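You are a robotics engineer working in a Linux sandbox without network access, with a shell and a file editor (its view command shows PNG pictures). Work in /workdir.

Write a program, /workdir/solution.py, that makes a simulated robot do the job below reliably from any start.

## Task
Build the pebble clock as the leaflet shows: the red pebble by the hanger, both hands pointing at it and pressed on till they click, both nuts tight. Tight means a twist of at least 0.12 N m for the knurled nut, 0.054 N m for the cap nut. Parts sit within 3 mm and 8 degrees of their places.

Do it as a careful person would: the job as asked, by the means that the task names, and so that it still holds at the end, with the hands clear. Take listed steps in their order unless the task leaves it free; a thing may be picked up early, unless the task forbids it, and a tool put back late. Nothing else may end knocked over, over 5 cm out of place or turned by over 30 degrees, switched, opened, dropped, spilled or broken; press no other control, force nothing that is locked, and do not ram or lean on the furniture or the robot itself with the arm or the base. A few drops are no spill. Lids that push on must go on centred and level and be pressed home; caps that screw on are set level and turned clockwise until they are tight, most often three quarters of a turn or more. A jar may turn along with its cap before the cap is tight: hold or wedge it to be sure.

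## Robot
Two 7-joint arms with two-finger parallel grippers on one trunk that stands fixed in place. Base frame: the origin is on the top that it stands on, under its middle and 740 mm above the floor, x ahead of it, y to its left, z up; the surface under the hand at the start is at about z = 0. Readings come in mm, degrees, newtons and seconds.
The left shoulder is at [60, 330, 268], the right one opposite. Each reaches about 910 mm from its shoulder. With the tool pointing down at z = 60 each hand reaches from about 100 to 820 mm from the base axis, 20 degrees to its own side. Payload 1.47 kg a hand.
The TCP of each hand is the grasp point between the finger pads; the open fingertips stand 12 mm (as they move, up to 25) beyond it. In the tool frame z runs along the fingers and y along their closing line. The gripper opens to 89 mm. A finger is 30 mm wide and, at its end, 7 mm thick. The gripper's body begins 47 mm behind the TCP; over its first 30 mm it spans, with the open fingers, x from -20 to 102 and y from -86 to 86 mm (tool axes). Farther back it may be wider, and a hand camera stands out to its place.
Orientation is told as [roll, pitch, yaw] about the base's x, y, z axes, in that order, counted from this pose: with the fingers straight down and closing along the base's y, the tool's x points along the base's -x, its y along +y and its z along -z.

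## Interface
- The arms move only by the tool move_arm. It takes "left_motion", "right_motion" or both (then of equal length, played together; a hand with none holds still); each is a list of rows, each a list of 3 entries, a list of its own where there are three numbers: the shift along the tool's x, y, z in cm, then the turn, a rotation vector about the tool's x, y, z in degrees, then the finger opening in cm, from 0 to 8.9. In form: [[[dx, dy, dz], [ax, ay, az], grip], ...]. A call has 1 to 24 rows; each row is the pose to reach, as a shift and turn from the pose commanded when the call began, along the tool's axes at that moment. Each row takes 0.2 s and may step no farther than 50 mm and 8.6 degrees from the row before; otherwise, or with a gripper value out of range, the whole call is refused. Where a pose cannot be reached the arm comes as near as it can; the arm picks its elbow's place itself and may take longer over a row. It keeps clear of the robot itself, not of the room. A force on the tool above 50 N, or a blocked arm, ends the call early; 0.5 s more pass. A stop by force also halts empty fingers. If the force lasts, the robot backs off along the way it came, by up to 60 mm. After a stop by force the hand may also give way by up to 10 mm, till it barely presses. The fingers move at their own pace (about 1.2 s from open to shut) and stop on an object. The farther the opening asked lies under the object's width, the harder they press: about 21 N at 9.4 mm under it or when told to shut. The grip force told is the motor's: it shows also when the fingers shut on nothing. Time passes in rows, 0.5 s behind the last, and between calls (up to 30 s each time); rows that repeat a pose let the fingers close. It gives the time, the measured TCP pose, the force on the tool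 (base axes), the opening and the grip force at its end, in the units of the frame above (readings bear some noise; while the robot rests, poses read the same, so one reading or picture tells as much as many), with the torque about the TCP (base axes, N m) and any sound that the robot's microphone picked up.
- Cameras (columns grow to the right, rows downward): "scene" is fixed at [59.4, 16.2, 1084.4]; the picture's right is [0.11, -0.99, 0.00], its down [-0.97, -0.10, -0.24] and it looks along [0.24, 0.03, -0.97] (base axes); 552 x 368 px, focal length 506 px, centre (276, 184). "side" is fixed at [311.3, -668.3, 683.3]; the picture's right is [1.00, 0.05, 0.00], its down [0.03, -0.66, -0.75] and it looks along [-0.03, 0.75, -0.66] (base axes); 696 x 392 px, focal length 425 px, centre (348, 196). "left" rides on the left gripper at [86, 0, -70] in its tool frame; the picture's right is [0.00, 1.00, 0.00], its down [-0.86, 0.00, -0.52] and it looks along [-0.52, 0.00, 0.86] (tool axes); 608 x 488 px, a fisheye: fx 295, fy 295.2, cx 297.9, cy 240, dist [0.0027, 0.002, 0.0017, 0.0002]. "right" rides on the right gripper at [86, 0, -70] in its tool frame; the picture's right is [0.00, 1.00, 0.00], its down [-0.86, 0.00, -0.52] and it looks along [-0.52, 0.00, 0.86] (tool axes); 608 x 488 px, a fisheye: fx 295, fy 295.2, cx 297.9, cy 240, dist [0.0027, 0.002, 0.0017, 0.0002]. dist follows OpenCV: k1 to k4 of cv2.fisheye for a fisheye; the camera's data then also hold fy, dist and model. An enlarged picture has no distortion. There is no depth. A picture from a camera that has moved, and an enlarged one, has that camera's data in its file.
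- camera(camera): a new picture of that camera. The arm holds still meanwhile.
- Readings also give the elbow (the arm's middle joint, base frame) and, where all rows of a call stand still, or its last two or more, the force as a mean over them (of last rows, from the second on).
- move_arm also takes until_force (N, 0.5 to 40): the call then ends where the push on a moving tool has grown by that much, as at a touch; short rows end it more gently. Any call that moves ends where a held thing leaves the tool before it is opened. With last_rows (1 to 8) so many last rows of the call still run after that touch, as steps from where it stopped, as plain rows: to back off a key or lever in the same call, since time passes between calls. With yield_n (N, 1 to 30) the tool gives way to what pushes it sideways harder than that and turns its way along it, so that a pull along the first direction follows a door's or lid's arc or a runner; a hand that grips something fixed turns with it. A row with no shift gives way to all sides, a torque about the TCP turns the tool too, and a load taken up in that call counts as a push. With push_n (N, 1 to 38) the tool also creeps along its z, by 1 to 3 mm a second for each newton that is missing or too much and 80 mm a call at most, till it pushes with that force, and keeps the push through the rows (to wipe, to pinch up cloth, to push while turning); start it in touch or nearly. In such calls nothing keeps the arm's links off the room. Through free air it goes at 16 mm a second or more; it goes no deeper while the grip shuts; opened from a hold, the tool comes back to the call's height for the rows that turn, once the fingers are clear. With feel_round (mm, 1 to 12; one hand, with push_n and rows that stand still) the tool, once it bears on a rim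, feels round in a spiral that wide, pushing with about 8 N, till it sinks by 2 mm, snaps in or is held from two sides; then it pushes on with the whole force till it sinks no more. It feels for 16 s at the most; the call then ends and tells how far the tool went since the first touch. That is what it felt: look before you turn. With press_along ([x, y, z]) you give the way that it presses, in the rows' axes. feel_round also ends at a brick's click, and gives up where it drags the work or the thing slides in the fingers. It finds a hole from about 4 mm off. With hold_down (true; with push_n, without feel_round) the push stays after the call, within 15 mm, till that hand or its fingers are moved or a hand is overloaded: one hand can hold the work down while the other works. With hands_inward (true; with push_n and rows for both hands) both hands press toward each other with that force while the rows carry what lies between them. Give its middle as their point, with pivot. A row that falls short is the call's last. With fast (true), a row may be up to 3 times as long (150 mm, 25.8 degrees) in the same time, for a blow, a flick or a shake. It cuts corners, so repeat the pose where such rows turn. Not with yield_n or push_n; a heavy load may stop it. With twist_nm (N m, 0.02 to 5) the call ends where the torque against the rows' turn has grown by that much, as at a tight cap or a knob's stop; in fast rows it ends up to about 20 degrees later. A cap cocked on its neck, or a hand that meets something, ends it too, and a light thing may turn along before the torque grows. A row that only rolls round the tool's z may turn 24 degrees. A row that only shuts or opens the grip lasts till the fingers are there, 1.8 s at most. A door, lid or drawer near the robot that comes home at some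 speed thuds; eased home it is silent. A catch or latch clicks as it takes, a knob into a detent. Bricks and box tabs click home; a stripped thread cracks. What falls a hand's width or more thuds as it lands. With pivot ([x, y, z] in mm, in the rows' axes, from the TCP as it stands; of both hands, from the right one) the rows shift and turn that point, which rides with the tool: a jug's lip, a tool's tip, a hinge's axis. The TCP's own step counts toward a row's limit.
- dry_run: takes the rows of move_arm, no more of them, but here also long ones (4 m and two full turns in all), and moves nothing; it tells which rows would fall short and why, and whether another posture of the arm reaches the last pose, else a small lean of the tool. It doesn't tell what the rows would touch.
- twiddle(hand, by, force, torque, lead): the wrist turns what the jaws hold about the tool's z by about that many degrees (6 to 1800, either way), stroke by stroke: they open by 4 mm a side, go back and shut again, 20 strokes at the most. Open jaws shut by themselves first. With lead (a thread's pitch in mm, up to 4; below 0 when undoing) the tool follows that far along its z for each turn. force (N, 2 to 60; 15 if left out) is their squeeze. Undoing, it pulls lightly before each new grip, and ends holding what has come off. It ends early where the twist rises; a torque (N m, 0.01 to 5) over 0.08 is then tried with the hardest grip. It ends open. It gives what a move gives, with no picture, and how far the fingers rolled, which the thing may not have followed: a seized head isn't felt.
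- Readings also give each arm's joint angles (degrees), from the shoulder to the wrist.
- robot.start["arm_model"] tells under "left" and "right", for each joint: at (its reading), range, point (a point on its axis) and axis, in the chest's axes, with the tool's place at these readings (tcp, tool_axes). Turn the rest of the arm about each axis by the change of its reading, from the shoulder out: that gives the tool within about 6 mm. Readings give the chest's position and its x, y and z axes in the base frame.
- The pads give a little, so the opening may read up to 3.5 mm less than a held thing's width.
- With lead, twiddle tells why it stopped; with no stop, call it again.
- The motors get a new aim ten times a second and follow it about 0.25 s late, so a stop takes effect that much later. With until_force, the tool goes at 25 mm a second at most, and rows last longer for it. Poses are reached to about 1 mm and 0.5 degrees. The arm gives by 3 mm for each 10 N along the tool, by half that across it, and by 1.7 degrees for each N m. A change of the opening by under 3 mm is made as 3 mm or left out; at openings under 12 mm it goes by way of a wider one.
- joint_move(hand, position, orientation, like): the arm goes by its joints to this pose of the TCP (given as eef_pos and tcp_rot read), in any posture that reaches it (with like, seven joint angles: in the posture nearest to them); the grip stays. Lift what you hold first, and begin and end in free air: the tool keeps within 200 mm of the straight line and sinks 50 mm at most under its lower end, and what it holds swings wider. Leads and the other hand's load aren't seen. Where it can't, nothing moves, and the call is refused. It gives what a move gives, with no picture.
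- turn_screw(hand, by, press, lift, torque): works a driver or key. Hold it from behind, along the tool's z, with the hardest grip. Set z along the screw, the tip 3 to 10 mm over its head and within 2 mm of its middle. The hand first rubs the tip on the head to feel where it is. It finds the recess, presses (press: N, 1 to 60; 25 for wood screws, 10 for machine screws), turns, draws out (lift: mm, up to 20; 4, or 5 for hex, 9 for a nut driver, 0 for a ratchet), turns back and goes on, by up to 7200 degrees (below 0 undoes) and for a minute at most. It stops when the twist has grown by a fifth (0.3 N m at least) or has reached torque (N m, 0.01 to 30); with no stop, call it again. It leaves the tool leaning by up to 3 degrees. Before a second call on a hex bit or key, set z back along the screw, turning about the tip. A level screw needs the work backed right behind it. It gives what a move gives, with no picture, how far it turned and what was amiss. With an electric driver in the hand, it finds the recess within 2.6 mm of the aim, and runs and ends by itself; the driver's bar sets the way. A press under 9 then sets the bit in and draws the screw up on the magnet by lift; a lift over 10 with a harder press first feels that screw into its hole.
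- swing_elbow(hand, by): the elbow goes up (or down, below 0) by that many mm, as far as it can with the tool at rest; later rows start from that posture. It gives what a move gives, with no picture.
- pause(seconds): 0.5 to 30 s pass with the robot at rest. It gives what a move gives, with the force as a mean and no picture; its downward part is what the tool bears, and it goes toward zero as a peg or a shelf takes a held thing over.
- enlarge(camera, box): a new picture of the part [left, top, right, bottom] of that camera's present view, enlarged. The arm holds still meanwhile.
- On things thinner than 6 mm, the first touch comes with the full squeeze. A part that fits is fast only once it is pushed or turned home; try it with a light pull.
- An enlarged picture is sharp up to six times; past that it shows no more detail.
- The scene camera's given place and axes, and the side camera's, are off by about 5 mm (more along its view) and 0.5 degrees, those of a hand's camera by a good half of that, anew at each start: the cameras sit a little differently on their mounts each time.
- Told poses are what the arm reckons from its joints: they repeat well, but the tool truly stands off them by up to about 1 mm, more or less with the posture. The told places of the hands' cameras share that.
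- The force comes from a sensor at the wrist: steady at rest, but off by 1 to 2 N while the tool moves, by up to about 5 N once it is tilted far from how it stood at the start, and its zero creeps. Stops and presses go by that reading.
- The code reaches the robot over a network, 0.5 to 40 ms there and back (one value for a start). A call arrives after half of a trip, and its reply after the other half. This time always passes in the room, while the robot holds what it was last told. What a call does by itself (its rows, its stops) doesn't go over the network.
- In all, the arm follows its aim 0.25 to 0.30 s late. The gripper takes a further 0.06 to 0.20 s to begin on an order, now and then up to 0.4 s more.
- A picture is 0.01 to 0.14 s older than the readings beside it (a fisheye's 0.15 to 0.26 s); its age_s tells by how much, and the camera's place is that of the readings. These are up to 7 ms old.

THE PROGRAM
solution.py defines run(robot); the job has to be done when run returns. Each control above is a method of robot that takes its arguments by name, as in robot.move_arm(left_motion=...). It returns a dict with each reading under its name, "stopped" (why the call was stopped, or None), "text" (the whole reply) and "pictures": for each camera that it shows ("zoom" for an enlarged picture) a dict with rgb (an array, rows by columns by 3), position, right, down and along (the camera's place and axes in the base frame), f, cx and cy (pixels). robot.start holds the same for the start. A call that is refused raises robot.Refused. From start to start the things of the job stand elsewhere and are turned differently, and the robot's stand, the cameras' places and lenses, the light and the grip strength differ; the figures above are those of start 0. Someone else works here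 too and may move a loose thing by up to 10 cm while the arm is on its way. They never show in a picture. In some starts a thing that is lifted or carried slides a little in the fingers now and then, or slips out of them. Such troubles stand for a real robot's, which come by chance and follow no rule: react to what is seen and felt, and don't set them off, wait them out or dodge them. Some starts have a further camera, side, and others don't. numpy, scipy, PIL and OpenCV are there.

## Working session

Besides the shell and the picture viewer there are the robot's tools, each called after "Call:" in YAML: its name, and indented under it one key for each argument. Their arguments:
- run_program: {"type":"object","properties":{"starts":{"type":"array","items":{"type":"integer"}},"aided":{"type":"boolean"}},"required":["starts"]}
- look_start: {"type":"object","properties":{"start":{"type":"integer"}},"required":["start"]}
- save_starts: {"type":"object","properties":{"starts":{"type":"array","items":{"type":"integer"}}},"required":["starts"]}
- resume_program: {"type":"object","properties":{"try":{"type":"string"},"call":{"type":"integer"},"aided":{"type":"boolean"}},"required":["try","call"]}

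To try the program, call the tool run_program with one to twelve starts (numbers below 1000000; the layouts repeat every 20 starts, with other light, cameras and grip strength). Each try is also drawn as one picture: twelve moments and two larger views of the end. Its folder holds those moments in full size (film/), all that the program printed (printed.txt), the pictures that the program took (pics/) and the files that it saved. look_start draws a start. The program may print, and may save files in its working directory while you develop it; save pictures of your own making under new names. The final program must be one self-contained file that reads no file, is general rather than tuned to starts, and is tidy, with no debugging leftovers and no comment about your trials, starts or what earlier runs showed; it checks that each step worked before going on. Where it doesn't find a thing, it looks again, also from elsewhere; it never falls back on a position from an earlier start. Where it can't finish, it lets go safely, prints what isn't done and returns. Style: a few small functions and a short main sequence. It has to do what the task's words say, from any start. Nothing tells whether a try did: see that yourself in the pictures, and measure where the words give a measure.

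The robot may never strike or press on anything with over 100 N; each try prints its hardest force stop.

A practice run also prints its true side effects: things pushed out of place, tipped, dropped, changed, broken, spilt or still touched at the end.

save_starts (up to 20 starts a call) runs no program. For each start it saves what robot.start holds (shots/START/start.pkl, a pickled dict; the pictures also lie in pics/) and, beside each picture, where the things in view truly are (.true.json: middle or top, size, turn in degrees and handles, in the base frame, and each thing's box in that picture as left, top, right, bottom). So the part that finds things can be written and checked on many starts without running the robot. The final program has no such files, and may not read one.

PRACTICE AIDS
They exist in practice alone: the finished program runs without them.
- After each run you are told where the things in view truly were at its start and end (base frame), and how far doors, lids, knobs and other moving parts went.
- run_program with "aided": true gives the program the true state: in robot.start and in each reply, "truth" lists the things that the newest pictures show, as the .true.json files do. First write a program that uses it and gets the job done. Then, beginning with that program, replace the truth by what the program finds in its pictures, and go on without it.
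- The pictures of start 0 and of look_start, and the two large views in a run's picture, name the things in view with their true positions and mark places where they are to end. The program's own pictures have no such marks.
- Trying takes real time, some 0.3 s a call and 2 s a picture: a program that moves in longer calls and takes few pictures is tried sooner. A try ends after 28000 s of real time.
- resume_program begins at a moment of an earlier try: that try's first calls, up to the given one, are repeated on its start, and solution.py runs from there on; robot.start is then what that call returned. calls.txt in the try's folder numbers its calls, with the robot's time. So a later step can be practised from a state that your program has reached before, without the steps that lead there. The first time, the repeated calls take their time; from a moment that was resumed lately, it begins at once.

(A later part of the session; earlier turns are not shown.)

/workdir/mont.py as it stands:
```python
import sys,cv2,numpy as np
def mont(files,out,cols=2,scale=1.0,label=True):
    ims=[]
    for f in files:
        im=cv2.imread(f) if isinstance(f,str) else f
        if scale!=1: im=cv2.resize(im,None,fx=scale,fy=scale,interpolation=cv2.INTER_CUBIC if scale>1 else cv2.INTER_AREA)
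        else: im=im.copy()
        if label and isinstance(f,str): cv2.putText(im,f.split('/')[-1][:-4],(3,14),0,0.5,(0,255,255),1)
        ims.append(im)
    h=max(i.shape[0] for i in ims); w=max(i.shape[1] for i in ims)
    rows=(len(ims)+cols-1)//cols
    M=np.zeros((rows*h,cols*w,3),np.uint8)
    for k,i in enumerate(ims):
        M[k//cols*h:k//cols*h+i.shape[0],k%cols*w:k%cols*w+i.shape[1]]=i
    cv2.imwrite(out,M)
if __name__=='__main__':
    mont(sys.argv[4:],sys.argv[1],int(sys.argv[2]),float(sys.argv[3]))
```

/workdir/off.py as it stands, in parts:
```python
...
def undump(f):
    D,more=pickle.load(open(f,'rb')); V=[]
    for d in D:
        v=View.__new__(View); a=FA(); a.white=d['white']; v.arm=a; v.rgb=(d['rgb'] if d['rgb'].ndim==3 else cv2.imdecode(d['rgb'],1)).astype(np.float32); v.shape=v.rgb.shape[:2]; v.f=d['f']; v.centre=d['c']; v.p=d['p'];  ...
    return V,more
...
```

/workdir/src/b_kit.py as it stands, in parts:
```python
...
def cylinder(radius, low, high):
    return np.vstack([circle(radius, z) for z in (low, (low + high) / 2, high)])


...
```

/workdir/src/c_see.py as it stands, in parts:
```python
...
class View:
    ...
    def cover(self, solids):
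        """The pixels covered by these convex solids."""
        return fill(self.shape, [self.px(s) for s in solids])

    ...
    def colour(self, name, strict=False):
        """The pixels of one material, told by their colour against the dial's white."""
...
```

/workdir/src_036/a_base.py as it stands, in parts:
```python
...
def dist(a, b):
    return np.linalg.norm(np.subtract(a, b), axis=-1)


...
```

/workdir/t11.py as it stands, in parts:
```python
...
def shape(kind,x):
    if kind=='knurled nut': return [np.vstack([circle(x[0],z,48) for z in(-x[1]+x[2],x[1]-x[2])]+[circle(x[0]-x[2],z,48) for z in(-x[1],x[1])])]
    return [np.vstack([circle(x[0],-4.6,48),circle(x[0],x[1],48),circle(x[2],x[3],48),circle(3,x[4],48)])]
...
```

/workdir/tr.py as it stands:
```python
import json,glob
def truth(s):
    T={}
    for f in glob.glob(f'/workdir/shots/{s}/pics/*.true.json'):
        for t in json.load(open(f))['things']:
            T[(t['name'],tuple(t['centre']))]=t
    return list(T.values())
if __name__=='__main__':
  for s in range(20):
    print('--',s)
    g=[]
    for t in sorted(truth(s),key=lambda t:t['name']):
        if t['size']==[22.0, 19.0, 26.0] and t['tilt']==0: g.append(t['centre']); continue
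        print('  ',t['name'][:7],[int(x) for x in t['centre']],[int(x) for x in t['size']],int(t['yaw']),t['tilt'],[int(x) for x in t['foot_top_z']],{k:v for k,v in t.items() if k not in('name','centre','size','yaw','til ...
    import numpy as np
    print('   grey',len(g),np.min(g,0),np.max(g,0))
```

```bash
cd /workdir && for s in 0 3 7 10 13; do echo == $s; grep -B3 -m2 "did not get" runs/039_start$s/log.txt | grep -v "^--\|state" | cut -c12-215 ; done; echo; grep -B3 -m3 "no free way" runs/039_start0/log.txt | cut -c1-200;  grep -B2 "no free way" runs/039_start6/log.txt | cut -c1-200
```

```text
== 0
   #551 l 1 {} [282.1, 125.1, 212.3] [-0.0, 10.0, 120.0] F [2.5, 2.1, 0.4] g22.8/18 
   #552 r 1 {} [307.4, 81.5, 173.4] [-8.0, -89.0, 128.0] F [2.0, 0.9, -0.1] g14.8/0 
   #554 r 7 {} [340.7, 27.1, 334.6] [-38.0, -89.0, 157.0] F [3.2, 2.7, 5.3] g14.8/0  stops so far: 1, the hardest at 50 N STOP5 the force on the tool passed its limit at 50 N (the readings are
in: the right arm did not get where it should
   route l [250.0, 620.0, 300.0] [198.0, -324.0, 102.0] [[280.0, 440.0, 300.0], [254.0, -32.0, 102.0]]
   #1150 l 7 {} [279.6, 439.7, 299.8] [-0.0, -0.0, -90.0] F [1.6, 0.1, 1.2] g24.4/0 [z15.0 t26 y-55.0] stops so far: 1, the hardest at 50 N
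   #1152 l 9 {} [209.1, -263.2, 101.8] [-8.0, 0.0, -123.0] F [1.3, 0.4, 1.0] g24.4/0 [z15.0 t26 y-55.0] left hand out of reach, approached as far as the arm can: row 6 (row 6 stops so far: 1, the hardest 
in: the left arm did not get where it should
== 3
PLAN minute [221.6, -329.5, 12.9] t0 h-6 l yaw -253 lean 10 roll -0 off -3.5 depth 1.2 w 14.9 hold 1.2 -> [0.0, 0.0] [325.0, 72.0, 81.0] yaw -252 tip 10 t0 short 0.0 cost [60.0] 4.0s
   #647 l 8 {} [221.7, -328.7, 221.3] [0.0, 10.0, 107.0] F [0.0, -0.7, -0.3] g24.0/0 [z13.0 t0 y-96.0] left hand out of reach, approached as far as the arm can: row 4 (row 4
in: the left arm did not get where it should
== 7
PLAN knurle [239.7, -257.3, 19.2] t0 h-60 l yaw -269 lean 0 roll 0 off 0.0 depth 2.0 w 20.2 hold 2.0 -> [0.0, 0.0] [278.0, -19.0, 61.0] yaw -269 tip 0 t0 short 0.0 cost [40.4] 2.7s
   #294 l 8 {} [240.0, -257.9, 268.4] [0.0, 0.0, 91.0] F [0.2, 0.1, -0.1] g28.8/0 [z18.0 t0 y90.0] left hand out of reach, approached as far as the arm can: row 3 (row 3
in: the left arm did not get where it should
PLAN knurle [239.7, -257.3, 19.2] t0 h-60 l yaw -254 lean 0 roll 0 off 0.0 depth 2.0 w 20.2 hold 2.0 -> [0.0, 0.0] [278.0, -20.0, 61.0] yaw -254 tip 0 t0 short 0.0 cost [44.5] 2.8s
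   #317 l 8 {} [240.4, -257.2, 266.7] [-0.0, -0.0, 106.0] F [0.0, 0.3, 0.1] g29.6/0 [z18.0 t0 y90.0] left hand out of reach, approached as far as the arm can: row 3 (row 3
in: the left arm did not get where it should
== 10
   #1021 l 9 {'until_force': 1.5} [205.2, -166.1, 39.7] [0.0, 0.0, 90.0] F [-1.1, -0.9, -0.9] g0.0/19 [z6.0 t90 y91.0] STOP8 touch
   #1022 l 8 {'push_n': 2} [185.5, -177.9, 34.8] [-0.0, -0.0, 90.0] F [-1.3, -0.6, -1.2] g0.0/19 [z6.0 t90 y84.0]
   #1025 l 4 {} [185.4, -178.3, 139.1] [-0.0, -0.0, 90.0] F [-1.4, -0.7, -1.4] g0.0/18 [z6.0 t90 y84.0] left hand out of reach, approached as far as the arm can: row 2 (row 2
in: the left arm did not get where it should
   #1026 l 3 {} [185.4, -178.1, 138.8] [-0.0, -0.0, 90.0] F [-1.4, -0.8, -1.2] g0.0/18 [z6.0 t90 y84.0] left hand out of reach, approached as far as the arm can: row 1 (row 1
ing the hands: the left arm did not get where it should
== 13
   #1077 l 1 {} [187.7, -259.6, 29.4] [-0.0, -10.0, -169.0] F [-0.7, 0.6, 0.1] g14.1/23 [z5.0 t0 y34.0]
   #1078 l 3 {'until_force': 6} [187.4, -259.1, 83.4] [0.0, -10.0, -169.0] F [-0.3, 0.7, 0.3] g14.1/23 [z58.0 t0 y34.0] left hand out of reach, approached as far as the arm can: row 3 (row 3
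   #1079 l 3 {} [187.4, -259.0, 83.2] [-0.0, -10.0, -169.0] F [-0.4, 0.6, 0.2] g14.1/23 [z58.0 t0 y34.0] left hand out of reach, approached as far as the arm can: row 1 (row 1
in: the left arm did not get where it should
   #1081 l 1 {} [187.4, -259.0, 83.2] [-0.0, -10.0, -169.0] F [-0.3, 0.5, 0.2] g22.1/0 [z5.0 t90 y-4.0]
   #1082 l 3 {} [187.4, -259.0, 83.2] [0.0, -10.0, -169.0] F [-0.3, 0.7, 0.3] g22.1/0 [z5.0 t90 y-4.0] left hand out of reach, approached as far as the arm can: row 1 (row 1
   #1083 l 5 {} [187.4, -259.0, 83.2] [0.0, -10.0, -169.0] F [-0.3, 0.5, 0.2] g22.1/0 [z5.0 t90 y-4.0] left hand out of reach, approached as far as the arm can: row 1 (row 1
ing the hands: the left arm did not get where it should

1544  1902 state 1087
1547  1902 PLAN minute [194.7, -306.7, 9.4] t26 h29 l yaw -124 lean 0 roll -8 off 12.5 depth 2.0 w 14.9 hold 2.0 -> [0.0, 0.0] [300.0, 70.0, 83.0] yaw -162 tip 25 t0 short 0.0 cost [86.2, 65.0] 3.2s
1550  1909    route l [249.0, 620.0, 300.0] [198.0, -324.0, 102.0] None
Looking again: the left arm has no free way
--
1603  1975 state 1128
1606  1975 PLAN minute [194.7, -306.7, 9.4] t26 h29 l yaw 56 lean 0 roll 8 off -12.5 depth 2.0 w 14.9 hold 2.0 -> [0.0, 0.0] [300.0, 69.0, 83.0] yaw 19 tip 25 t0 short 0.0 cost [98.7, 66.5] 3.0s
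1609  1982    route l [250.0, 620.0, 300.0] [198.0, -324.0, 102.0] None
Looking again: the left arm has no free way
--
1665  2049 PLAN minute [194.7, -306.7, 9.4] t26 h29 l yaw 56 lean 0 roll 8 off -12.5 depth 2.0 w 14.9 hold 2.0 -> [0.0, 0.0] [299.0, 73.0, 83.0] yaw 18 tip 25 t0 short 0.0 cost [104.5, 69.3] 3.0s
1669  2058    #1173 r 4 {} [250.1, -619.9, 300.2] [0.0, -0.0, 180.0] F [0.0, -0.2, 0.5] g88.3/0 [z15.0 t26 y-55.0] stops so far: 1, the hardest at 50 N
1669  2058    route l [250.0, 620.0, 300.0] [198.0, -324.0, 102.0] None
Looking again: the left arm has no free way
1023  1203 PLAN minute [224.3, -343.2, 13.4] t10 h159 l yaw -178 lean 10 roll -1 off -12.5 depth 2.0 w 14.9 hold 2.0 -> [0.0, 0.0] [304.0, 39.0, 80.0] yaw 13 tip 0 t0 short 0.0 cost [55.9] 4.6s
1027  1211    route l [250.0, 620.0, 300.0] [233.0, -344.0, 101.0] None
Looking again: the left arm has no free way
--
1060  1239 PLAN minute [224.3, -343.2, 13.4] t10 h159 l yaw -178 lean 10 roll -1 off -12.5 depth 2.0 w 14.9 hold 2.0 -> [0.0, 0.0] [304.0, 38.0, 80.0] yaw 13 tip 0 t0 short 0.0 cost [62.6] 5.9s
1064  1249    route l [250.0, 620.0, 300.0] [233.0, -344.0, 101.0] None
Looking again: the left arm has no free way
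```

```bash
cd /workdir && for s in 0 2 3 4 6 7 10 13; do echo == $s; grep -A1 " cal \|calibrated" runs/039_start$s/log.txt | grep "cal \|calibrated\|dial" | cut -c12-130 ; done; ls runs/039_start7/pics | head -5; ls runs/039_start7/pics | wc -l
```

```text
== 0
cal right [3.54, 0.64, -6.24, 0.2, 0.07, 0.31] 0.85
 dial [300.8, 73.1, 0.0] 355.3 ('true', [300.6, 72.3], -5.0)
cal left [1.28, 0.12, -3.3, -0.12, -0.21, -0.03] 0.62
 dial [301.2, 72.6, 0.0] 355.5 ('true', [300.6, 72.3], -5.0)
== 2
cal right [0.72, 0.72, -0.87, 0.05, -0.26, 0.03] 2.45
 dial [221.8, 34.5, 0.0] 8.0 ('true', [222.6, 36.0], 8.0)
cal left [-0.55, -5.24, 5.14, 0.19, 0.09, 0.33] 0.94
 dial [222.6, 35.5, 0.0] 8.2 ('true', [222.6, 36.0], 8.0)
== 3
in: the right camera could not be calibrated
cal right [-0.92, 0.2, 0.11, 0.18, 0.22, -0.24] 1.09
 dial [327.0, 69.5, 0.0] 355.7 ('true', [326.6, 69.3], -5.0)
cal left [1.04, -0.31, 7.9, -0.28, -0.15, -0.3] 1.56
 dial [326.8, 68.9, 0.0] 355.5 ('true', [326.6, 69.3], -5.0)
== 4
cal right [0.88, 0.75, 7.38, 0.04, -0.08, 0.32] 1.12
 dial [292.3, 75.3, 0.0] 0.4 ('true', [291.5, 75.0], 0.0)
cal left [-1.56, 0.69, 1.27, -0.01, -0.15, -0.09] 0.66
 dial [291.9, 74.8, 0.0] 0.3 ('true', [291.5, 75.0], 0.0)
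== 6
cal right [2.48, -1.49, -1.68, 0.68, 0.26, 0.06] 1.36
 dial [317.0, 39.9, 0.0] 350.7 ('true', [317.7, 38.5], -10.0)
cal left [-0.13, 0.87, -0.23, 0.39, 0.53, -0.13] 1.03
 dial [317.7, 38.8, 0.0] 350.7 ('true', [317.7, 38.5], -10.0)
== 7
in: the right camera could not be calibrated
cal right [-0.36, 0.2, 0.78, 0.07, -0.31, 0.22] 0.07
 dial [277.9, -18.6, 0.0] 80.4 ('true', [278.5, -20.3], 80.0)
in: the left camera could not be calibrated
cal right [0.07, -0.27, 1.64, 0.09, -0.4, 0.07] 1.67
 dial [277.7, -18.9, 0.0] 80.5 ('true', [278.5, -20.3], 80.0)
cal left [0.22, 2.61, -3.83, 0.17, -0.28, -0.07] 0.62
 dial [278.2, -19.3, 0.0] 80.4 ('true', [278.5, -20.3], 80.0)
== 10
cal right [1.46, 0.73, -3.62, 0.02, 0.24, 0.01] 0.78
 dial [282.5, 48.3, 0.0] 357.5 ('true', [281.5, 48.5], -2.0)
cal left [-3.1, -1.17, 3.85, -0.12, 0.17, 0.02] 0.57
 dial [281.5, 48.6, 0.0] 357.3 ('true', [281.5, 48.5], -2.0)
== 13
cal right [-0.33, 1.43, -3.84, 0.29, -0.06, -0.3] 0.82
 dial [279.3, 49.7, 0.0] 3.2 ('true', [279.5, 49.2], 3.0)
in: the left camera could not be calibrated
cal right [-0.82, -0.02, -3.88, 0.04, -0.12, -0.27] 2.25
 dial [279.3, 49.9, 0.0] 3.1 ('true', [279.5, 49.2], 3.0)
cal left [0.01, -0.57, -0.61, 0.44, -0.28, 0.0] -0.24
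 dial [278.8, 49.2, 0.0] 3.2 ('true', [279.5, 49.2], 3.0)
000_left.json
000_left.png
000_right.json
000_right.png
000_scene.json
478
```

```bash
cd /workdir && grep -B7 -A3 "dial has moved\|not in the fingers" runs/039_start0/log.txt | grep -v "^--\|state" | sed 's/stops so far.*//' | cut -c12-200; ls runs/039_start0/*nodial*
```

```text
locate dark [224.0, -93.0, 9.0] 3 r [('bla', 0.0, 0.13), ('gre', 0.63, 0.14), ('hou', 0.78, 0.52)] -> hour h [215.9, -86.9, 5.7] t0 h-35 | true d[-0.5, 0.2, 0.7] t0 y-125.0 11s
PLAN knurle [299.6, -202.7, 19.3] t0 h16 r yaw -50 lean 0 roll 0 off -0.0 depth 2.0 w 20.1 hold 2.0 -> [0.0, 0.0] [301.0, 73.0, 61.0] yaw -50 tip 0 t0 short 0.0 cost [28.8] 2.9s
 inspect #193 knurle [299.6, -202.7, 19.3] t0 h16 n 76 sc 0.78 fill 0.93 OK ('d', [1.6, -1.2, 0.1], [-0.0, -0.0, -1.0]) | true d[1.2, -0.9, 1.4] t0 y74.0
   #198 r 3 {'until_force': 4} [301.2, -204.4, 42.0] [-0.0, 0.0, -50.0] F [0.2, -0.2, 0.0] g28.8/0 [z18.0 t0 y74.0]
   #199 r 1 {} [301.1, -204.4, 41.9] [-0.0, 0.0, -50.0] F [0.4, -0.1, 0.4] g20.4/21 [z18.0 t0 y74.0]
   #200 r 3 {'until_force': 6} [301.5, -204.3, 101.1] [-0.0, 0.0, -50.0] F [0.1, -0.2, 0.0] g20.4/21 [z78.0 t0 y74.0]
in: the dial has moved
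   #205 r 1 {'until_force': 4} [301.3, 71.9, 126.3] [0.0, -0.0, -50.0] F [0.2, -0.1, -0.2] g20.4/21 [z102.0 t0 y75.0]
   route r [301.0, 72.0, 126.0] [535.0, -225.0, 101.0] [[303.0, -11.0, 126.0], [479.0, -234.0, 101.0]]
   #209 r 2 {'until_force': 3} [534.1, -225.4, 27.9] [0.0, -0.0, -50.0] F [0.3, -0.2, 0.7] g20.4/21 [z4.0 t0 y74.0] STOP2 touch
strays 2 loose 14 fitted 1
locate dark [517.0, -288.0, 9.0] 3 r [('bla', 0.87, 0.52), ('gre', 0.59, 0.34), ('hou', 0.0, 0.27)] -> black  [517.6, -288.5, 10.3] t175 h-156 | true d[0.0, 1.7, 1.2] t175 y76.0 9s
PLAN black  [517.6, -288.5, 10.3] t175 h-156 r yaw -111 lean 38 roll -4 off -21.7 depth -9.1 w 6.0 hold 3.2 -> None [307.0, 82.0, 174.0] yaw -240 tip 89 t49 short 0.0 cost [5.0, inf, 64.6, 
 inspect #366 black  [517.6, -288.5, 10.3] t175 h-156 n 48 sc 0.91 fill 0.91 OK ('d', [-0.4, -0.9, -0.0], [0.0, -0.0, -0.0]) | true d[-0.4, 0.8, 1.1] t175 y76.0
   #371 r 3 {'until_force': 4} [517.8, -292.8, 50.0] [-5.0, 38.0, -114.0] F [0.6, 1.5, 2.3] g14.8/0 
   #372 r 1 {} [517.7, -292.8, 49.9] [-5.0, 38.0, -114.0] F [0.9, 1.6, 2.2] g0.0/17 
in: the black pebble is not in the fingers
strays 7 loose 14 fitted 1
locate dark [405.0, 176.0, 9.0] 5 l [('bla', 0.54, 0.26), ('gre', 0.58, 0.27), ('hou', 0.75, 0.44)] -> None  22s
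locate dark [214.0, 100.0, 43.0] 5 l [('bla', 0.6, 0.22), ('gre', 0.66, 0.22), ('hou', 0.69, 0.53)] -> None  16s
   #873 l 10 {'until_force': 2.5} [265.9, 128.7, 74.5] [0.0, -20.0, 161.0] F [1.4, 1.1, 0.4] g22.1/17  
   #874 l 5 {'push_n': 8, 'feel_round': 2.5} [270.1, 131.6, 67.7] [0.0, -20.0, 161.0] F [1.5, 0.9, 0.1] g22.1/17  the left : [3.4, 3.0, -6.5] 
   #875 l 5 {'until_force': 2.5} [270.5, 131.2, 67.3] [0.0, -20.0, 161.0] F [1.2, 1.0, 0.8] g22.1/17  
   #876 l 5 {'push_n': 10} [272.0, 130.3, 64.9] [0.0, -19.0, 161.0] F [1.3, 2.6, 10.1] g22.1/17  
   #877 l 5 {'push_n': 1} [270.7, 131.1, 65.2] [0.0, -19.0, 161.0] F [1.4, 0.4, 1.1] g22.1/16  
   #878 l 1 {} [270.7, 131.1, 65.1] [0.0, -20.0, 161.0] F [1.3, 0.6, 0.3] g30.4/0  
   #879 l 3 {} [270.0, 131.1, 102.5] [0.0, -19.0, 161.0] F [1.4, 0.7, 0.0] g30.4/0  
in: the dial has moved
   #881 l 3 {} [270.0, 131.1, 102.4] [0.0, -20.0, 161.0] F [1.3, 0.8, 0.0] g88.8/0  
   #891 r 3 {} [250.8, -619.9, 300.3] [0.0, 0.0, -180.0] F [-0.1, -0.4, 0.2] g88.3/0  
strays 9 loose 6 fitted 9
runs/039_start0/0022_nodial.jpg
runs/039_start0/0022_nodial.pk
runs/039_start0/0204_nodial.jpg
runs/039_start0/0204_nodial.pk
runs/039_start0/0230_nodial.jpg
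runs/039_start0/0230_nodial.pk
runs/039_start0/0356_nodial.jpg
runs/039_start0/0356_nodial.pk
runs/039_start0/0395_nodial.jpg
runs/039_start0/0395_nodial.pk
runs/039_start0/0488_nodial.jpg
runs/039_start0/0488_nodial.pk
runs/039_start0/0584_nodial.jpg
runs/039_start0/0584_nodial.pk
runs/039_start0/0880_nodial.jpg
runs/039_start0/0880_nodial.pk
runs/039_start0/0899_nodial.jpg
runs/039_start0/0899_nodial.pk
runs/039_start0/1128_nodial.jpg
runs/039_start0/1128_nodial.pk
runs/039_start0/1148_nodial.jpg
runs/039_start0/1148_nodial.pk
runs/039_start0/1193_nodial.jpg
runs/039_start0/1193_nodial.pk
runs/039_start0/1216_nodial.jpg
runs/039_start0/1216_nodial.pk
runs/039_start0/1256_nodial.jpg
runs/039_start0/1256_nodial.pk
runs/039_start0/1278_nodial.jpg
runs/039_start0/1278_nodial.pk
runs/039_start0/1298_nodial.jpg
runs/039_start0/1298_nodial.pk
runs/039_start0/1318_nodial.jpg
runs/039_start0/1318_nodial.pk
```

```bash
cd /workdir && python3 -c "
import cv2,numpy as np
ims=[cv2.resize(cv2.imread('runs/039_start0/%s_nodial.jpg'%n),(500,500)) for n in ('0204','0880')]
a=cv2.imread('runs/039_start0/0022_nodial.jpg'); print(a.shape)
b=np.vstack([cv2.resize(a[:,:608*4],(1000,250)),cv2.resize(a[:,608*4:],(1000,250))])
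cv2.imwrite('v/a.png',np.vstack([np.hstack(ims),b]))"; ls runs/039_start*/*nodial.jpg | cut -d/ -f2 | uniq -c
```

```text
(608, 4864, 3)
     17 039_start0
      2 039_start10
      5 039_start13
      2 039_start2
      3 039_start3
      1 039_start4
      1 039_start6
      7 039_start7
```

View /workdir/v/a.png

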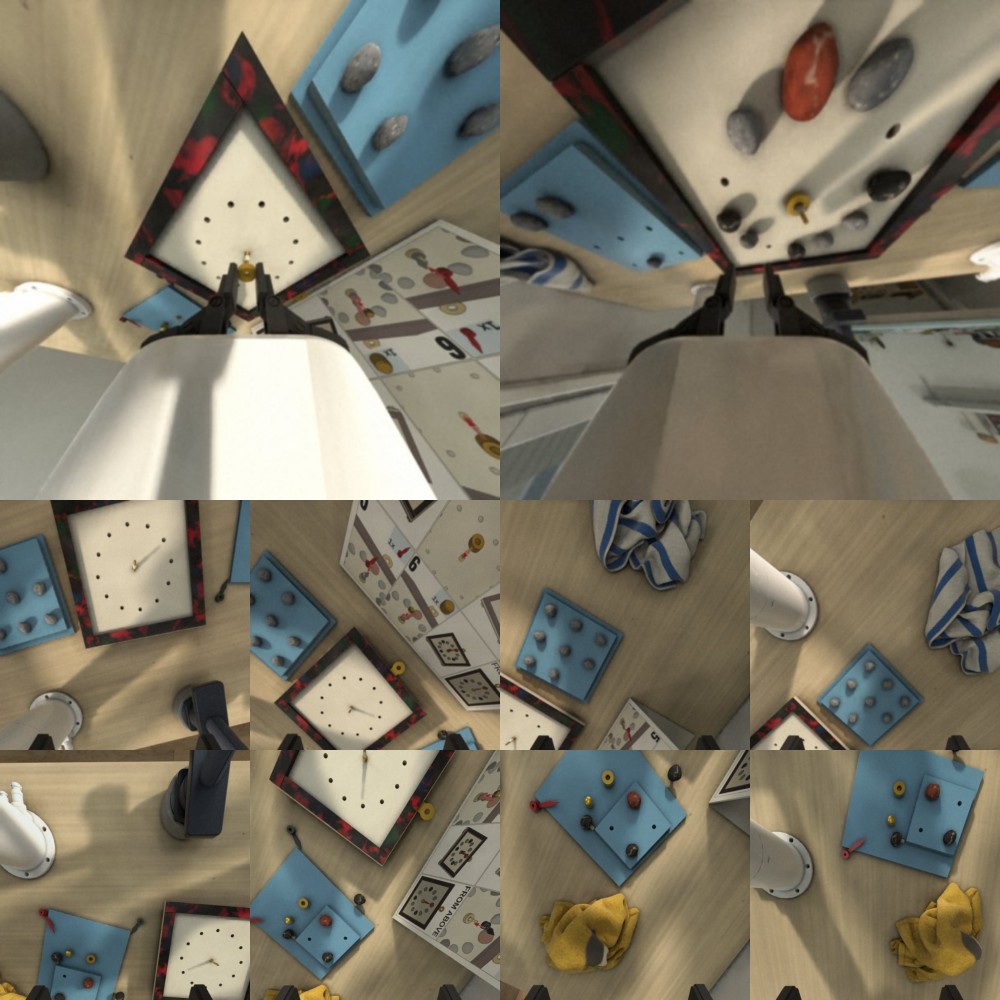

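```bash
cd /workdir && grep -A32 "not in the fingers" runs/039_start0/log.txt | grep -v "^--\|state" | sed 's/stops so far.*//' | cut -c12-230 | grep "black\|#" | head -24; echo; grep -B7 -A22 "not in the fingers" runs/039_start7/log.txt | grep -v "^--\|state" | cut -c12-230 | grep "black\|#" | head -24
```

```text
in: the black pebble is not in the fingers
locate dark [528.0, -195.0, 9.0] 3 r [('bla', 0.85, 0.56), ('gre', 0.61, 0.33), ('hou', 0.0, 0.27)] -> black  [524.6, -196.1, 10.3] t173 h-55 | true d[-0.8, 0.4, 1.2] t175 y167.0 17s
PLAN black  [524.6, -196.1, 10.3] t173 h-55 r yaw -69 lean 46 roll 2 off -23.9 depth -6.7 w 6.0 hold 3.1 -> None [306.0, 84.0, 172.0] yaw -240 tip 89 t38 short 0.0 cost [inf, 67.2, 41.2] 10.8s
 inspect #450 black  [524.6, -196.1, 10.3] t173 h-55 n 43 sc 0.79 fill 0.89 OK ('d', [-0.5, -0.4, -0.0], [0.0, 0.0, 2.0]) | true d[-1.3, 0.0, 1.2] t175 y167.0
   #455 r 3 {'until_force': 4} [524.2, -202.6, 49.9] [3.0, 46.0, -67.0] F [1.5, 0.9, 1.8] g14.8/0 
   #456 r 1 {} [524.2, -202.6, 49.9] [3.0, 46.0, -67.0] F [1.5, 0.8, 1.6] g6.0/20 
   #457 r 3 {'until_force': 6} [522.0, -203.3, 122.2] [3.0, 46.0, -67.0] F [1.9, 0.7, 1.4] g6.0/20 
   #459 l 1 {} [250.1, 619.8, 300.5] [-0.0, -0.0, -90.0] F [0.9, 0.8, 0.1] g88.8/0 
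   #461 r 1 {'until_force': 4} [468.6, -219.2, 240.4] [3.0, 46.0, -67.0] F [1.7, 1.1, 1.1] g6.0/20 
   #465 r 2 {'until_force': 3} [507.2, -269.7, 34.1] [2.0, -20.0, -70.0] F [-0.2, -1.1, -0.2] g6.0/20  STOP2 touch
   #466 r 1 {} [507.1, -269.6, 34.0] [2.0, -20.0, -70.0] F [-0.3, -0.8, -0.4] g14.8/0 
locate dark [524.0, -310.0, 9.0] 3 r [('bla', 0.86, 0.44), ('gre', 0.52, 0.27), ('hou', 0.0, 0.25)] -> black  [523.4, -312.0, 10.2] t175 h-37 | true d[-0.9, 0.3, 1.1] t175 y157.0 14s
PLAN black  [523.4, -312.0, 10.2] t175 h-37 r yaw -232 lean 46 roll -1 off -21.6 depth -9.2 w 6.0 hold 3.0 -> None [307.0, 82.0, 174.0] yaw -240 tip 89 t50 short 0.0 cost [19.4, inf, 71.4, 50.7] 6.9s
 inspect #534 black  [523.4, -312.0, 10.2] t175 h-37 n 45 sc 0.83 fill 0.89 OK ('d', [-0.7, 0.3, -0.0], [-0.0, 0.0, 1.0]) | true d[-1.7, 0.6, 1.1] t175 y157.0
   #537 r 3 {'until_force': 4} [516.3, -305.0, 49.4] [-1.0, 46.0, 128.0] F [-0.7, -0.2, -1.6] g14.4/0 
   #538 r 1 {} [516.3, -305.0, 49.4] [-1.0, 46.0, 128.0] F [-0.9, -0.3, -1.3] g6.0/20 
   #539 r 3 {'until_force': 6} [514.6, -305.3, 122.2] [-1.0, 46.0, 128.0] F [-1.0, -0.3, -1.8] g6.0/20 
PLAN black  [290.1, 111.4, 194.7] t50 h120 l yaw -240 lean 10 roll 0 off 9.0 depth 5.4 w 23.6 hold 3.1 -> [0.0, -68.0] [296.0, -0.0, 65.0] yaw -240 tip 40 t0 short 1.0 cost [41.9] 2.3s
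 inspect #545 black  [290.1, 111.4, 194.7] t50 h120 n 40 sc 0.85 fill 0.98 OK ('d', [-2.1, 1.7, -0.0], [-0.0, -0.0, 1.0]) | true d[-1.0, -0.2, 1.5] t51 y-100.0
   #550 l 2 {'until_force': 4} [282.0, 124.9, 212.3] [0.0, 10.0, 120.0] F [1.1, 0.7, 0.2] g33.1/0 

 inspect #435 red pe [287.6, 49.9, 43.0] t0 h46 n 91 sc 0.93 fill 0.99 OK ('d', [-0.8, 1.3, 1.4], [0.0, -0.0, -1.0]) | true d[-1.2, 1.2, 1.9] t0 y44.0
PLAN black  [412.5, -209.8, 19.6] t0 h97 r yaw -12 lean -10 roll 0 off 3.5 depth 7.2 w 25.6 hold 4.2 -> [0.0, -68.0] [344.0, -29.0, 63.0] yaw -12 tip 10 t0 short 1.9 cost [24.9] 3.7s
 inspect #441 black  [412.5, -209.8, 19.6] t0 h97 n 80 sc 0.91 fill 0.99 OK ('d', [0.2, 0.5, 0.1], [-0.0, -0.0, 1.0]) | true d[-0.3, 1.7, 0.7] t0 y98.0
   #446 r 3 {'until_force': 4} [412.3, -209.8, 37.5] [0.0, -10.0, -12.0] F [-0.7, 0.7, 0.2] g35.2/0 
   #447 r 1 {} [412.3, -209.8, 37.5] [0.0, -10.0, -12.0] F [-0.8, 0.7, 0.2] g15.2/0 
in: the black pebble is not in the fingers
   #448 r 1 {} [412.3, -209.8, 37.5] [0.0, -10.0, -12.0] F [-0.7, 0.6, 0.1] g15.2/0 
locate dark [404.0, -276.0, 9.0] 3 r [('bla', 0.87, 0.4), ('gre', 0.55, 0.21), ('hou', 0.0, 0.27)] -> black  [404.9, -276.5, 9.0] t174 h61 | true d[-0.3, 1.0, -0.1] t174 y-71.0 13s
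PLAN black  [404.9, -276.5, 9.0] t174 h61 r yaw -239 lean 38 roll -5 off -21.5 depth -9.3 w 6.0 hold 3.0 -> None [349.0, -10.0, 174.0] yaw -255 tip 89 t50 short 0.0 cost [inf, 72.5, 57.0] 14.9s
 inspect #480 black  [404.9, -276.5, 9.0] t174 h61 n 52 sc 0.89 fill 0.91 OK ('d', [-0.2, 0.4, 0.1], [0.0, 0.0, 2.0]) | true d[-0.5, 1.4, 0.0] t174 y-71.0
   #485 r 3 {'until_force': 4} [399.0, -274.1, 48.8] [-7.0, 38.0, 117.0] F [-1.1, 0.4, -0.1] g14.7/0 
   #486 r 1 {} [399.0, -274.6, 49.0] [-6.0, 38.0, 117.0] F [-1.0, 0.6, 0.2] g6.1/27 
   #487 r 3 {'until_force': 6} [394.0, -278.2, 122.5] [-6.0, 38.0, 117.0] F [-1.0, 0.3, -0.1] g6.1/28 
PLAN black  [339.7, 23.7, 194.1] t50 h105 l yaw -255 lean 50 roll 0 off -3.5 depth 6.3 w 23.4 hold 5.3 -> [-68.0, -0.0] [264.0, -87.0, 62.0] yaw -270 tip 0 t0 short 0.0 cost [20.7] 6.7s
 inspect #494 black  [339.7, 23.7, 194.1] t50 h105 n 57 sc 0.86 fill 0.98 OK ('d', [-0.9, 0.6, -0.1], [-0.0, 0.0, -1.0]) | true d[-1.3, 1.6, 2.8] t49 y124.0
   #499 l 2 {'until_force': 4} [334.8, 35.2, 208.2] [0.0, 50.0, 106.0] F [0.7, -0.3, -1.7] g32.0/0 
   #500 l 1 {} [335.2, 35.4, 208.3] [0.0, 50.0, 106.0] F [2.3, 0.4, -1.8] g22.4/23 
   #501 r 1 {} [349.2, -9.2, 173.7] [-4.0, -89.0, 109.0] F [-0.2, 0.5, 0.7] g14.7/0 
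 inspect #507 black  [265.0, -83.3, 93.2] t1 h100 n 42 sc 0.83 fill 0.99 OK ('d', [-0.3, 0.1, 0.0], [-0.0, 2.0, 0.0]) | true d[-0.2, -0.2, 3.2] t1 y102.0
   #509 l 12 {'until_force': 2.5} [265.4, -85.6, 73.8] [-1.0, -2.0, 90.0] F [0.1, 0.1, -0.1] g22.4/23  STOP3 touch
   #510 l 5 {'push_n': 4} [265.6, -86.0, 73.7] [-1.0, -2.0, 90.0] F [-0.6, 1.4, 3.9] g22.4/23 
   #511 l 12 {'until_force': 2.5} [265.7, -86.0, 73.8] [-1.0, -2.0, 90.0] F [0.0, 0.0, 0.0] g22.4/23  STOP3 touch
   #512 l 5 {'push_n': 8, 'feel_round': 2.5} [263.7, -89.3, 63.8] [-2.0, -2.0, 90.0] F [0.6, 0.1, 0.5] g22.4/23  the left : [-2.1, -2.6, -10.0] STOP5 it sank and bears again, or is held from two sides
   #513 l 4 {'until_force': 2.5} [263.7, -89.3, 63.7] [-2.0, -2.0, 90.0] F [0.5, -0.2, 0.0] g22.4/23  STOP3 touch
```

```bash
cd /workdir && f(){ grep -B$3 -A$4 "$2" runs/039_start$1/log.txt | grep -v "^--\|state" | sed 's/stops so far.*//' | cut -c12-215; echo; }; f 6 "not where it was let go" 10 5; f 3 "was not found" 3 5; f 10 "no longer" 2 5;  f 10 "was not found" 2 4
```

```text
   #235 r 5 {'push_n': 4} [384.4, 29.8, 71.7] [-0.0, 1.0, 148.0] F [-1.2, -1.5, 3.9] g25.3/22 
   #236 r 10 {'until_force': 2.5} [384.3, 29.3, 71.4] [0.0, 1.0, 148.0] F [-0.2, 0.0, 0.4] g25.3/21  STOP3 touch
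   #237 r 5 {'push_n': 8, 'feel_round': 2.5} [382.5, 29.8, 61.2] [-0.0, 1.0, 148.0] F [0.8, 1.2, 7.7] g23.1/16  the right : [-1.9, 0.4, -10.0]
   #238 r 2 {'until_force': 2.5} [382.6, 29.8, 61.2] [-0.0, 1.0, 148.0] F [1.0, 1.1, 7.8] g23.1/16 
   #239 r 5 {'push_n': 10} [382.6, 30.1, 61.0] [-0.0, 1.0, 148.0] F [0.4, 0.6, 9.7] g23.1/16 
   #240 r 5 {'push_n': 1} [381.1, 28.3, 61.6] [0.0, 1.0, 148.0] F [0.8, 1.1, 2.3] g23.1/16 
   #241 r 1 {} [380.5, 27.2, 60.2] [0.0, 1.0, 147.0] F [-0.2, -0.1, 0.6] g34.8/0 
 dial [316.9, 41.5, 0.0] 350.7 ('true', [317.7, 39.3], -9.0)
 inspect #244 red pe [384.0, 30.6, 43.0] t0 h-141 n 0 sc 0.00 fill -1.00 NO ('d', [0.0, 0.0, 0.0], [0.0, 0.0, 0.0]) | true none
locate red [384.0, 31.0, 43.0] 5 r [] -> None  10s
in: the red pebble is not where it was let go
strays 4 loose 14 fitted 1
locate red [360.0, 50.0, 43.0] 3 l [('red', 0.9, 0.77), ('min', 0.0, 0.27)] -> red pe [359.8, 49.8, 44.5] t119 h166 | true d[0.6, 0.8, 0.7] t118 y-115.0 11s
PLAN red pe [359.8, 49.8, 44.5] t119 h166 l yaw -194 lean 20 roll 0 off -27.0 depth 2.9 w 6.0 hold 4.3 -> None [296.0, 22.0, 168.0] yaw -105 tip 89 t10 short 0.0 cost [inf, 17.9, 21.0] 7.8s
 inspect #286 red pe [359.8, 49.8, 44.5] t119 h166 n 55 sc 0.84 fill 0.85 OK ('d', [0.1, 0.1, -0.0], [0.0, 0.0, 2.0]) | true d[0.8, 1.0, 0.7] t118 y-115.0

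 inspect #516 grey p [270.2, 108.9, 43.0] t0 h-170 n 69 sc 0.91 fill 1.00 OK ('d', [0.2, 0.6, 0.6], [0.0, 0.0, 5.0]) | true d[0.3, -0.5, 0.8] t0 y-163.0
FITTED grey p [270.4, 109.4, 43.6] t0 h-165 12
in: the grey pebble was not found
strays 4 loose 3 fitted 12
locate dark [320.0, 254.0, 29.0] 3 l [('bla', 0.53, 0.41), ('gre', 0.69, 0.75), ('hou', 0.5, 0.37)] -> grey p [319.7, 254.1, 29.4] t0 h129 | true d[-0.3, 0.1, 0.5] t0 y128.0 17s
PLAN grey p [319.7, 254.1, 29.4] t0 h129 l yaw 32 lean 0 roll 0 off 0.0 depth 7.2 w 22.8 hold 3.8 -> [34.0, -59.0] [353.0, 9.0, 61.0] yaw 32 tip 0 t0 short 0.0 cost [20.8] 4.5s
 inspect #547 grey p [319.7, 254.1, 29.4] t0 h129 n 67 sc 0.74 fill 1.00 OK ('d', [0.1, 0.0, 0.0], [-0.0, 0.0, -1.0]) | true d[-0.2, 0.1, 0.5] t0 y128.0

PLAN grey p [264.2, 309.7, 29.6] t0 h-155 r yaw -105 lean 0 roll 0 off -0.0 depth 7.2 w 21.7 hold 5.0 -> [59.0, -34.0] [340.0, 13.0, 61.0] yaw -105 tip 0 t0 short 0.0 cost [23.1] 5.7s
 inspect #344 grey p [264.2, 309.7, 29.6] t0 h-155 n 83 sc 0.00 fill 0.55 NO ('d', [1.0, 0.1, 0.1], [-0.0, 0.0, -2.0]) | true d[1.1, -0.2, 0.8] t0 y-155.0
in: the grey pebble is no longer where it was
   route r [264.0, 310.0, 99.0] [250.0, -620.0, 300.0] [[275.0, 168.0, 145.0], [265.0, -530.0, 300.0]]
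strays 12 loose 7 fitted 6
locate dark [264.0, 366.0, 29.0] 5 l [('bla', 0.0, 0.27), ('gre', 0.0, 0.46), ('hou', 0.0, 0.22)] -> None  21s
locate dark [263.0, 311.0, 29.0] 3 l [('bla', 0.0, 0.4), ('gre', 0.74, 0.72), ('hou', 0.0, 0.34)] -> grey p [263.7, 309.4, 30.0] t0 h-156 | true d[-0.3, -0.6, 1.2] t0 y-155.0 9s
locate dark [324.0, 255.0, 29.0] 4 l [('bla', 0.0, 0.36), ('gre', 0.71, 0.62), ('hou', 0.0, 0.32)] -> grey p [319.6, 253.7, 29.9] t0 h127 | true d[-0.4, -0.3, 1.0] t0 y129.0 14s
PLAN grey p [319.8, 365.4, 29.5] t0 h-130 l yaw -84 lean 0 roll 0 off 0.0 depth 7.2 w 21.3 hold 5.0 -> [59.0, 34.0] [344.0, 79.0, 61.0] yaw -84 tip 0 t0 short 0.0 cost [20.9] 5.3s
 inspect #393 grey p [319.8, 365.4, 29.5] t0 h-130 n 107 sc 0.00 fill 0.70 NO ('d', [-0.1, -0.1, -0.0], [-0.0, 0.0, -1.0]) | true d[-0.3, -0.8, 0.7] t0 y-129.0
in: the grey pebble is no longer where it was
strays 12 loose 7 fitted 6
locate dark [264.0, 366.0, 29.0] 5 l [('bla', 0.0, 0.34), ('gre', 0.0, 0.61), ('hou', 0.0, 0.28)] -> None  30s
locate dark [318.0, 368.0, 29.0] 3 l [('bla', 0.0, 0.44), ('gre', 0.77, 0.79), ('hou', 0.0, 0.37)] -> grey p [320.0, 365.7, 30.2] t0 h-130 | true d[-0.0, -0.3, 1.4] t0 y-129.0 13s
locate dark [319.0, 256.0, 29.0] 3 l [('bla', 0.0, 0.38), ('gre', 0.72, 0.66), ('hou', 0.0, 0.34)] -> grey p [319.5, 253.4, 29.5] t0 h127 | true d[-0.5, -0.6, 0.7] t0 y129.0 10s

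FITTED grey p [317.3, 105.9, 43.7] t0 h117 12
in: the grey pebble was not found
strays 3 loose 3 fitted 12
locate dark [337.0, 499.0, 9.0] 5 l [('bla', 0.0, 0.1), ('gre', 0.0, 0.09), ('hou', 0.5, 0.14)] -> None  42s
   route l [280.0, 334.0, 134.0] [293.0, 384.0, 134.0] [[288.0, 316.0, 134.0], [297.0, 353.0, 134.0]]
   route l [293.0, 384.0, 134.0] [244.0, 397.0, 134.0] [[297.0, 353.0, 260.0], [260.0, 363.0, 260.0]]
```

```bash
cd /workdir && ls runs/039_start10/03[4-9]*.jpg runs/039_start10/04[0-4]*.jpg; python3 -c "
import cv2,numpy as np,glob
r='runs/039_start10/'
ims=[cv2.resize(cv2.imread(r+'%s_ins.jpg'%n),(400,400)) for n in ('0344','0393')]
f=sorted(glob.glob(r+'03[6-8]*_loc.jpg'))[0]; a=cv2.imread(f); print(f,a.shape)
a=cv2.resize(a,(1200,1200*a.shape[0]//a.shape[1]))
cv2.imwrite('v/a.png',np.vstack([np.hstack(ims+[ims[0]*0]),a]))"
```

```text
runs/039_start10/0342_ins.jpg
runs/039_start10/0344_ins.jpg
runs/039_start10/0365_nodial.jpg
runs/039_start10/0365_survey.jpg
runs/039_start10/0376_loc.jpg
runs/039_start10/0382_loc.jpg
runs/039_start10/0390_loc.jpg
runs/039_start10/0393_ins.jpg
runs/039_start10/0412_survey.jpg
runs/039_start10/0425_loc.jpg
runs/039_start10/0435_loc.jpg
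runs/039_start10/0441_loc.jpg
runs/039_start10/0444_ins.jpg
runs/039_start10/0376_loc.jpg (608, 3040, 3)
```

View /workdir/v/a.png

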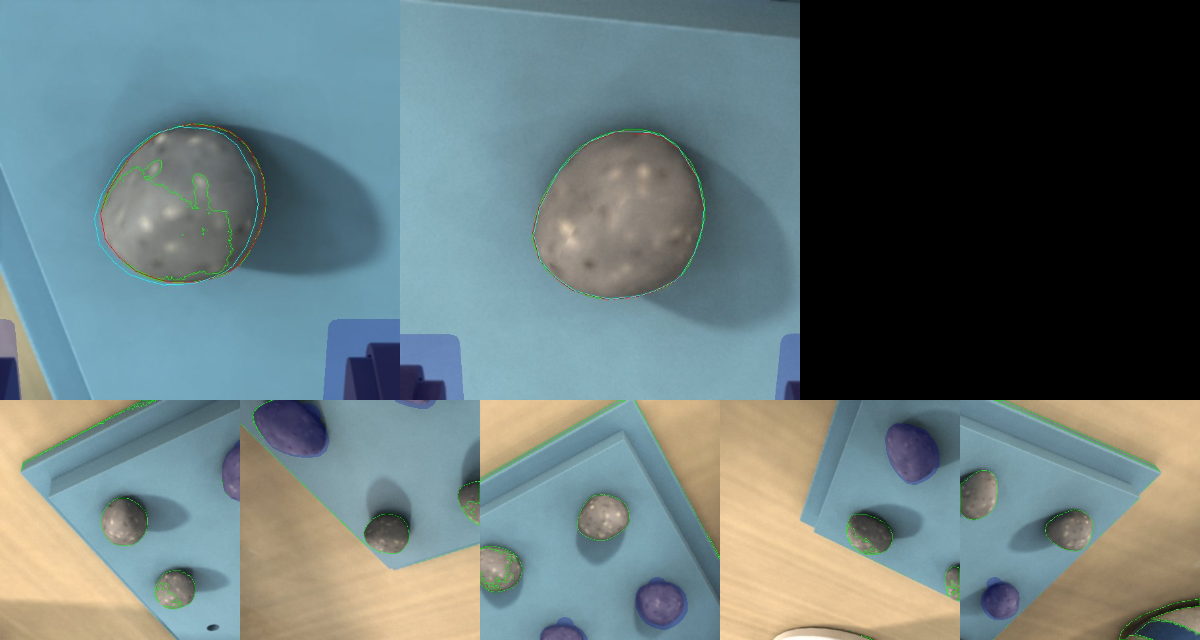

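```bash
cd /workdir && ls runs/*/*_ins.pk | cut -d/ -f2 | uniq -c | tr '\n' ' '; cat > t20.py <<'EOF'
from off import *
import json,os
def chan(v):
    r,g,b=np.moveaxis(np.log(v.rgb/v.arm.white+.03),-1,0); return r-b,g-(r+b)/2,(r+g+b)/3
def st(ch,m): return '(%.2f %.2f %.2f)'%tuple(np.median(c[m]) for c in ch) if m.sum()>500 else '-'
for f in sorted(glob.glob('runs/039_start10/*_ins.pk'))[:4]+sorted(glob.glob('runs/039_start10/*_loc.pk'))[:6]+sorted(glob.glob('runs/039_start10/*nodial.pk'))[:1]:
    V,m=undump(f); print(f)
    for v in V:
        ch=chan(v); s=''
        T=[t for t in m.get('truth') or [] if 'pebble' in t['name'] and t['centre'][1]>200]
        near=m['part'][1] if 'part' in m else m.get('near')
        if T and near is not None:
            t=min(T,key=lambda t:dist(t['centre'][:2],near[:2])); c=np.array(t['centre'])+[0,0,5]
            if dist(c,near)>12: continue
            mk=v.cover([cylinder(6,-2,2)+c]); s='stone warm %s light %s'%(np.percentile(ch[0][mk],[5,50,95]).round(2),np.percentile(ch[2][mk],[5,50,95]).round(2))
        print('  blue %.2f'%v.colour('blue').mean(),st(ch,v.colour('blue')),'wood',st(ch,ch[0]>.1),s)
EOF
python3 t20.py
```

```text
      1 020_start12       1 024_start0       1 024_start12       1 024_start14       1 024_start18       2 024_start3       2 024_start7       6 025_start12       2 025_start3       1 026_start12       2 026_start14       2 030_start12       1 030_start18       2 034_start12       2 036_start0       2 036_start2       1 036_start7       2 038_start15       4 039_start0       3 039_start10       1 039_start13       1 039_start3       3 039_start4      10 039_start6 runs/039_start10/0344_ins.pk
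  blue 0.83 (-0.52 0.06 -0.14) wood (0.19 0.03 -0.03) stone warm [-0.09 -0.06 -0.01] light [-0.45 -0.3  -0.04]
runs/039_start10/0393_ins.pk
  blue 0.85 (-0.51 0.06 -0.33) wood - stone warm [-0.07 -0.05 -0.02] light [-0.59 -0.43 -0.29]
runs/039_start10/0648_ins.pk
  blue 0.00 - wood (0.14 0.02 -0.29) 
runs/039_start10/0085_loc.pk
  blue 0.45 (-0.49 0.05 -0.23) wood (0.19 0.02 -0.09) stone warm [-0.12 -0.06 -0.01] light [-0.85 -0.5  -0.34]
  blue 0.46 (-0.52 0.06 -0.22) wood (0.20 0.02 -0.10) stone warm [-0.18 -0.08 -0.04] light [-1.01 -0.68 -0.23]
  blue 0.64 (-0.52 0.06 -0.27) wood (0.21 0.02 -0.05) stone warm [-0.06 -0.04 -0.  ] light [-0.41 -0.25 -0.08]
  blue 0.36 (-0.51 0.06 -0.29) wood (0.20 0.02 -0.05) stone warm [-0.15 -0.1  -0.04] light [-0.99 -0.79 -0.39]
  blue 0.62 (-0.52 0.06 -0.37) wood (0.20 0.02 -0.17) stone warm [-0.07 -0.04 -0.  ] light [-0.8  -0.38 -0.19]
runs/039_start10/0107_loc.pk
  blue 0.56 (-0.51 0.06 -0.28) wood (0.22 0.02 -0.44) stone warm [-0.16 -0.09 -0.03] light [-1.11 -0.81 -0.36]
  blue 0.75 (-0.41 0.03 -0.16) wood (0.20 0.02 -0.37) stone warm [-0.06 -0.04 -0.  ] light [-0.9  -0.74 -0.31]
  blue 0.74 (-0.51 0.06 -0.30) wood (0.24 0.03 -0.39) stone warm [-0.07 -0.05  0.  ] light [-0.63 -0.42 -0.23]
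  blue 0.49 (-0.51 0.06 -0.25) wood (0.26 0.03 -0.46) stone warm [-0.08 -0.06 -0.04] light [-0.56 -0.38 -0.28]
  blue 0.66 (-0.51 0.06 -0.24) wood (0.22 0.02 -0.38) stone warm [-0.15 -0.06 -0.02] light [-1.02 -0.52 -0.29]
runs/039_start10/0162_loc.pk
runs/039_start10/0376_loc.pk
  blue 0.55 (-0.51 0.05 -0.27) wood (0.21 0.02 -0.06) stone warm [-0.15 -0.06 -0.03] light [-1.03 -0.52 -0.16]
  blue 0.40 (-0.44 0.04 -0.30) wood (0.18 0.02 -0.27) stone warm [-0.12 -0.08 -0.01] light [-1.03 -0.84 -0.45]
  blue 0.68 (-0.52 0.06 -0.33) wood (0.23 0.03 -0.23) stone warm [-0.06 -0.04 -0.01] light [-0.48 -0.31 -0.14]
  blue 0.34 (-0.52 0.06 -0.37) wood (0.22 0.02 -0.07) stone warm [-0.15 -0.1  -0.03] light [-1.08 -0.85 -0.4 ]
  blue 0.44 (-0.50 0.05 -0.36) wood (0.21 0.02 -0.36) stone warm [-0.13 -0.07 -0.01] light [-0.85 -0.56 -0.41]
runs/039_start10/0390_loc.pk
  blue 0.53 (-0.50 0.06 -0.33) wood (0.25 0.02 -0.55) stone warm [-0.16 -0.09 -0.04] light [-1.14 -0.8  -0.41]
  blue 0.85 (-0.47 0.04 -0.17) wood (0.24 0.03 -0.34) stone warm [-0.08 -0.06 -0.01] light [-0.79 -0.53 -0.27]
  blue 0.70 (-0.51 0.06 -0.24) wood (0.26 0.03 -0.28) stone warm [-0.07 -0.06 -0.01] light [-0.45 -0.33 -0.19]
  blue 0.63 (-0.50 0.05 -0.20) wood (0.23 0.03 -0.32) stone warm [-0.12 -0.07 -0.02] light [-0.85 -0.41 -0.14]
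runs/039_start10/0425_loc.pk
  blue 0.49 (-0.52 0.06 -0.37) wood (0.22 0.02 -0.11) stone warm [-0.13 -0.07 -0.01] light [-1.09 -0.68 -0.35]
  blue 0.61 (-0.52 0.06 -0.40) wood (0.22 0.03 -0.25) stone warm [-0.07 -0.04 -0.  ] light [-0.68 -0.37 -0.18]
  blue 0.49 (-0.48 0.05 -0.23) wood (0.19 0.02 -0.31) stone warm [-0.13 -0.08 -0.02] light [-0.89 -0.6  -0.36]
  blue 0.67 (-0.52 0.06 -0.21) wood (0.22 0.03 -0.10) stone warm [-0.06 -0.04 -0.01] light [-0.36 -0.2  -0.03]
  blue 0.34 (-0.52 0.06 -0.32) wood (0.22 0.02 -0.03) stone warm [-0.15 -0.1  -0.03] light [-1.03 -0.82 -0.37]
runs/039_start10/0022_nodial.pk
  blue 0.10 (-0.51 0.05 -0.20) wood (0.19 0.03 -0.22) 
  blue 0.10 (-0.48 0.04 -0.26) wood (0.23 0.03 -0.26) 
  blue 0.14 (-0.51 0.05 -0.39) wood (0.24 0.03 -0.26) 
  blue 0.12 (-0.52 0.05 -0.43) wood (0.20 0.03 -0.22) 
  blue 0.09 (-0.57 0.06 -0.39) wood (0.18 0.03 -0.22) 
  blue 0.13 (-0.56 0.05 -0.37) wood (0.21 0.03 -0.32) 
  blue 0.19 (-0.54 0.05 -0.32) wood (0.20 0.04 -0.25) 
  blue 0.20 (-0.56 0.05 -0.32) wood (0.19 0.04 -0.20) 
```

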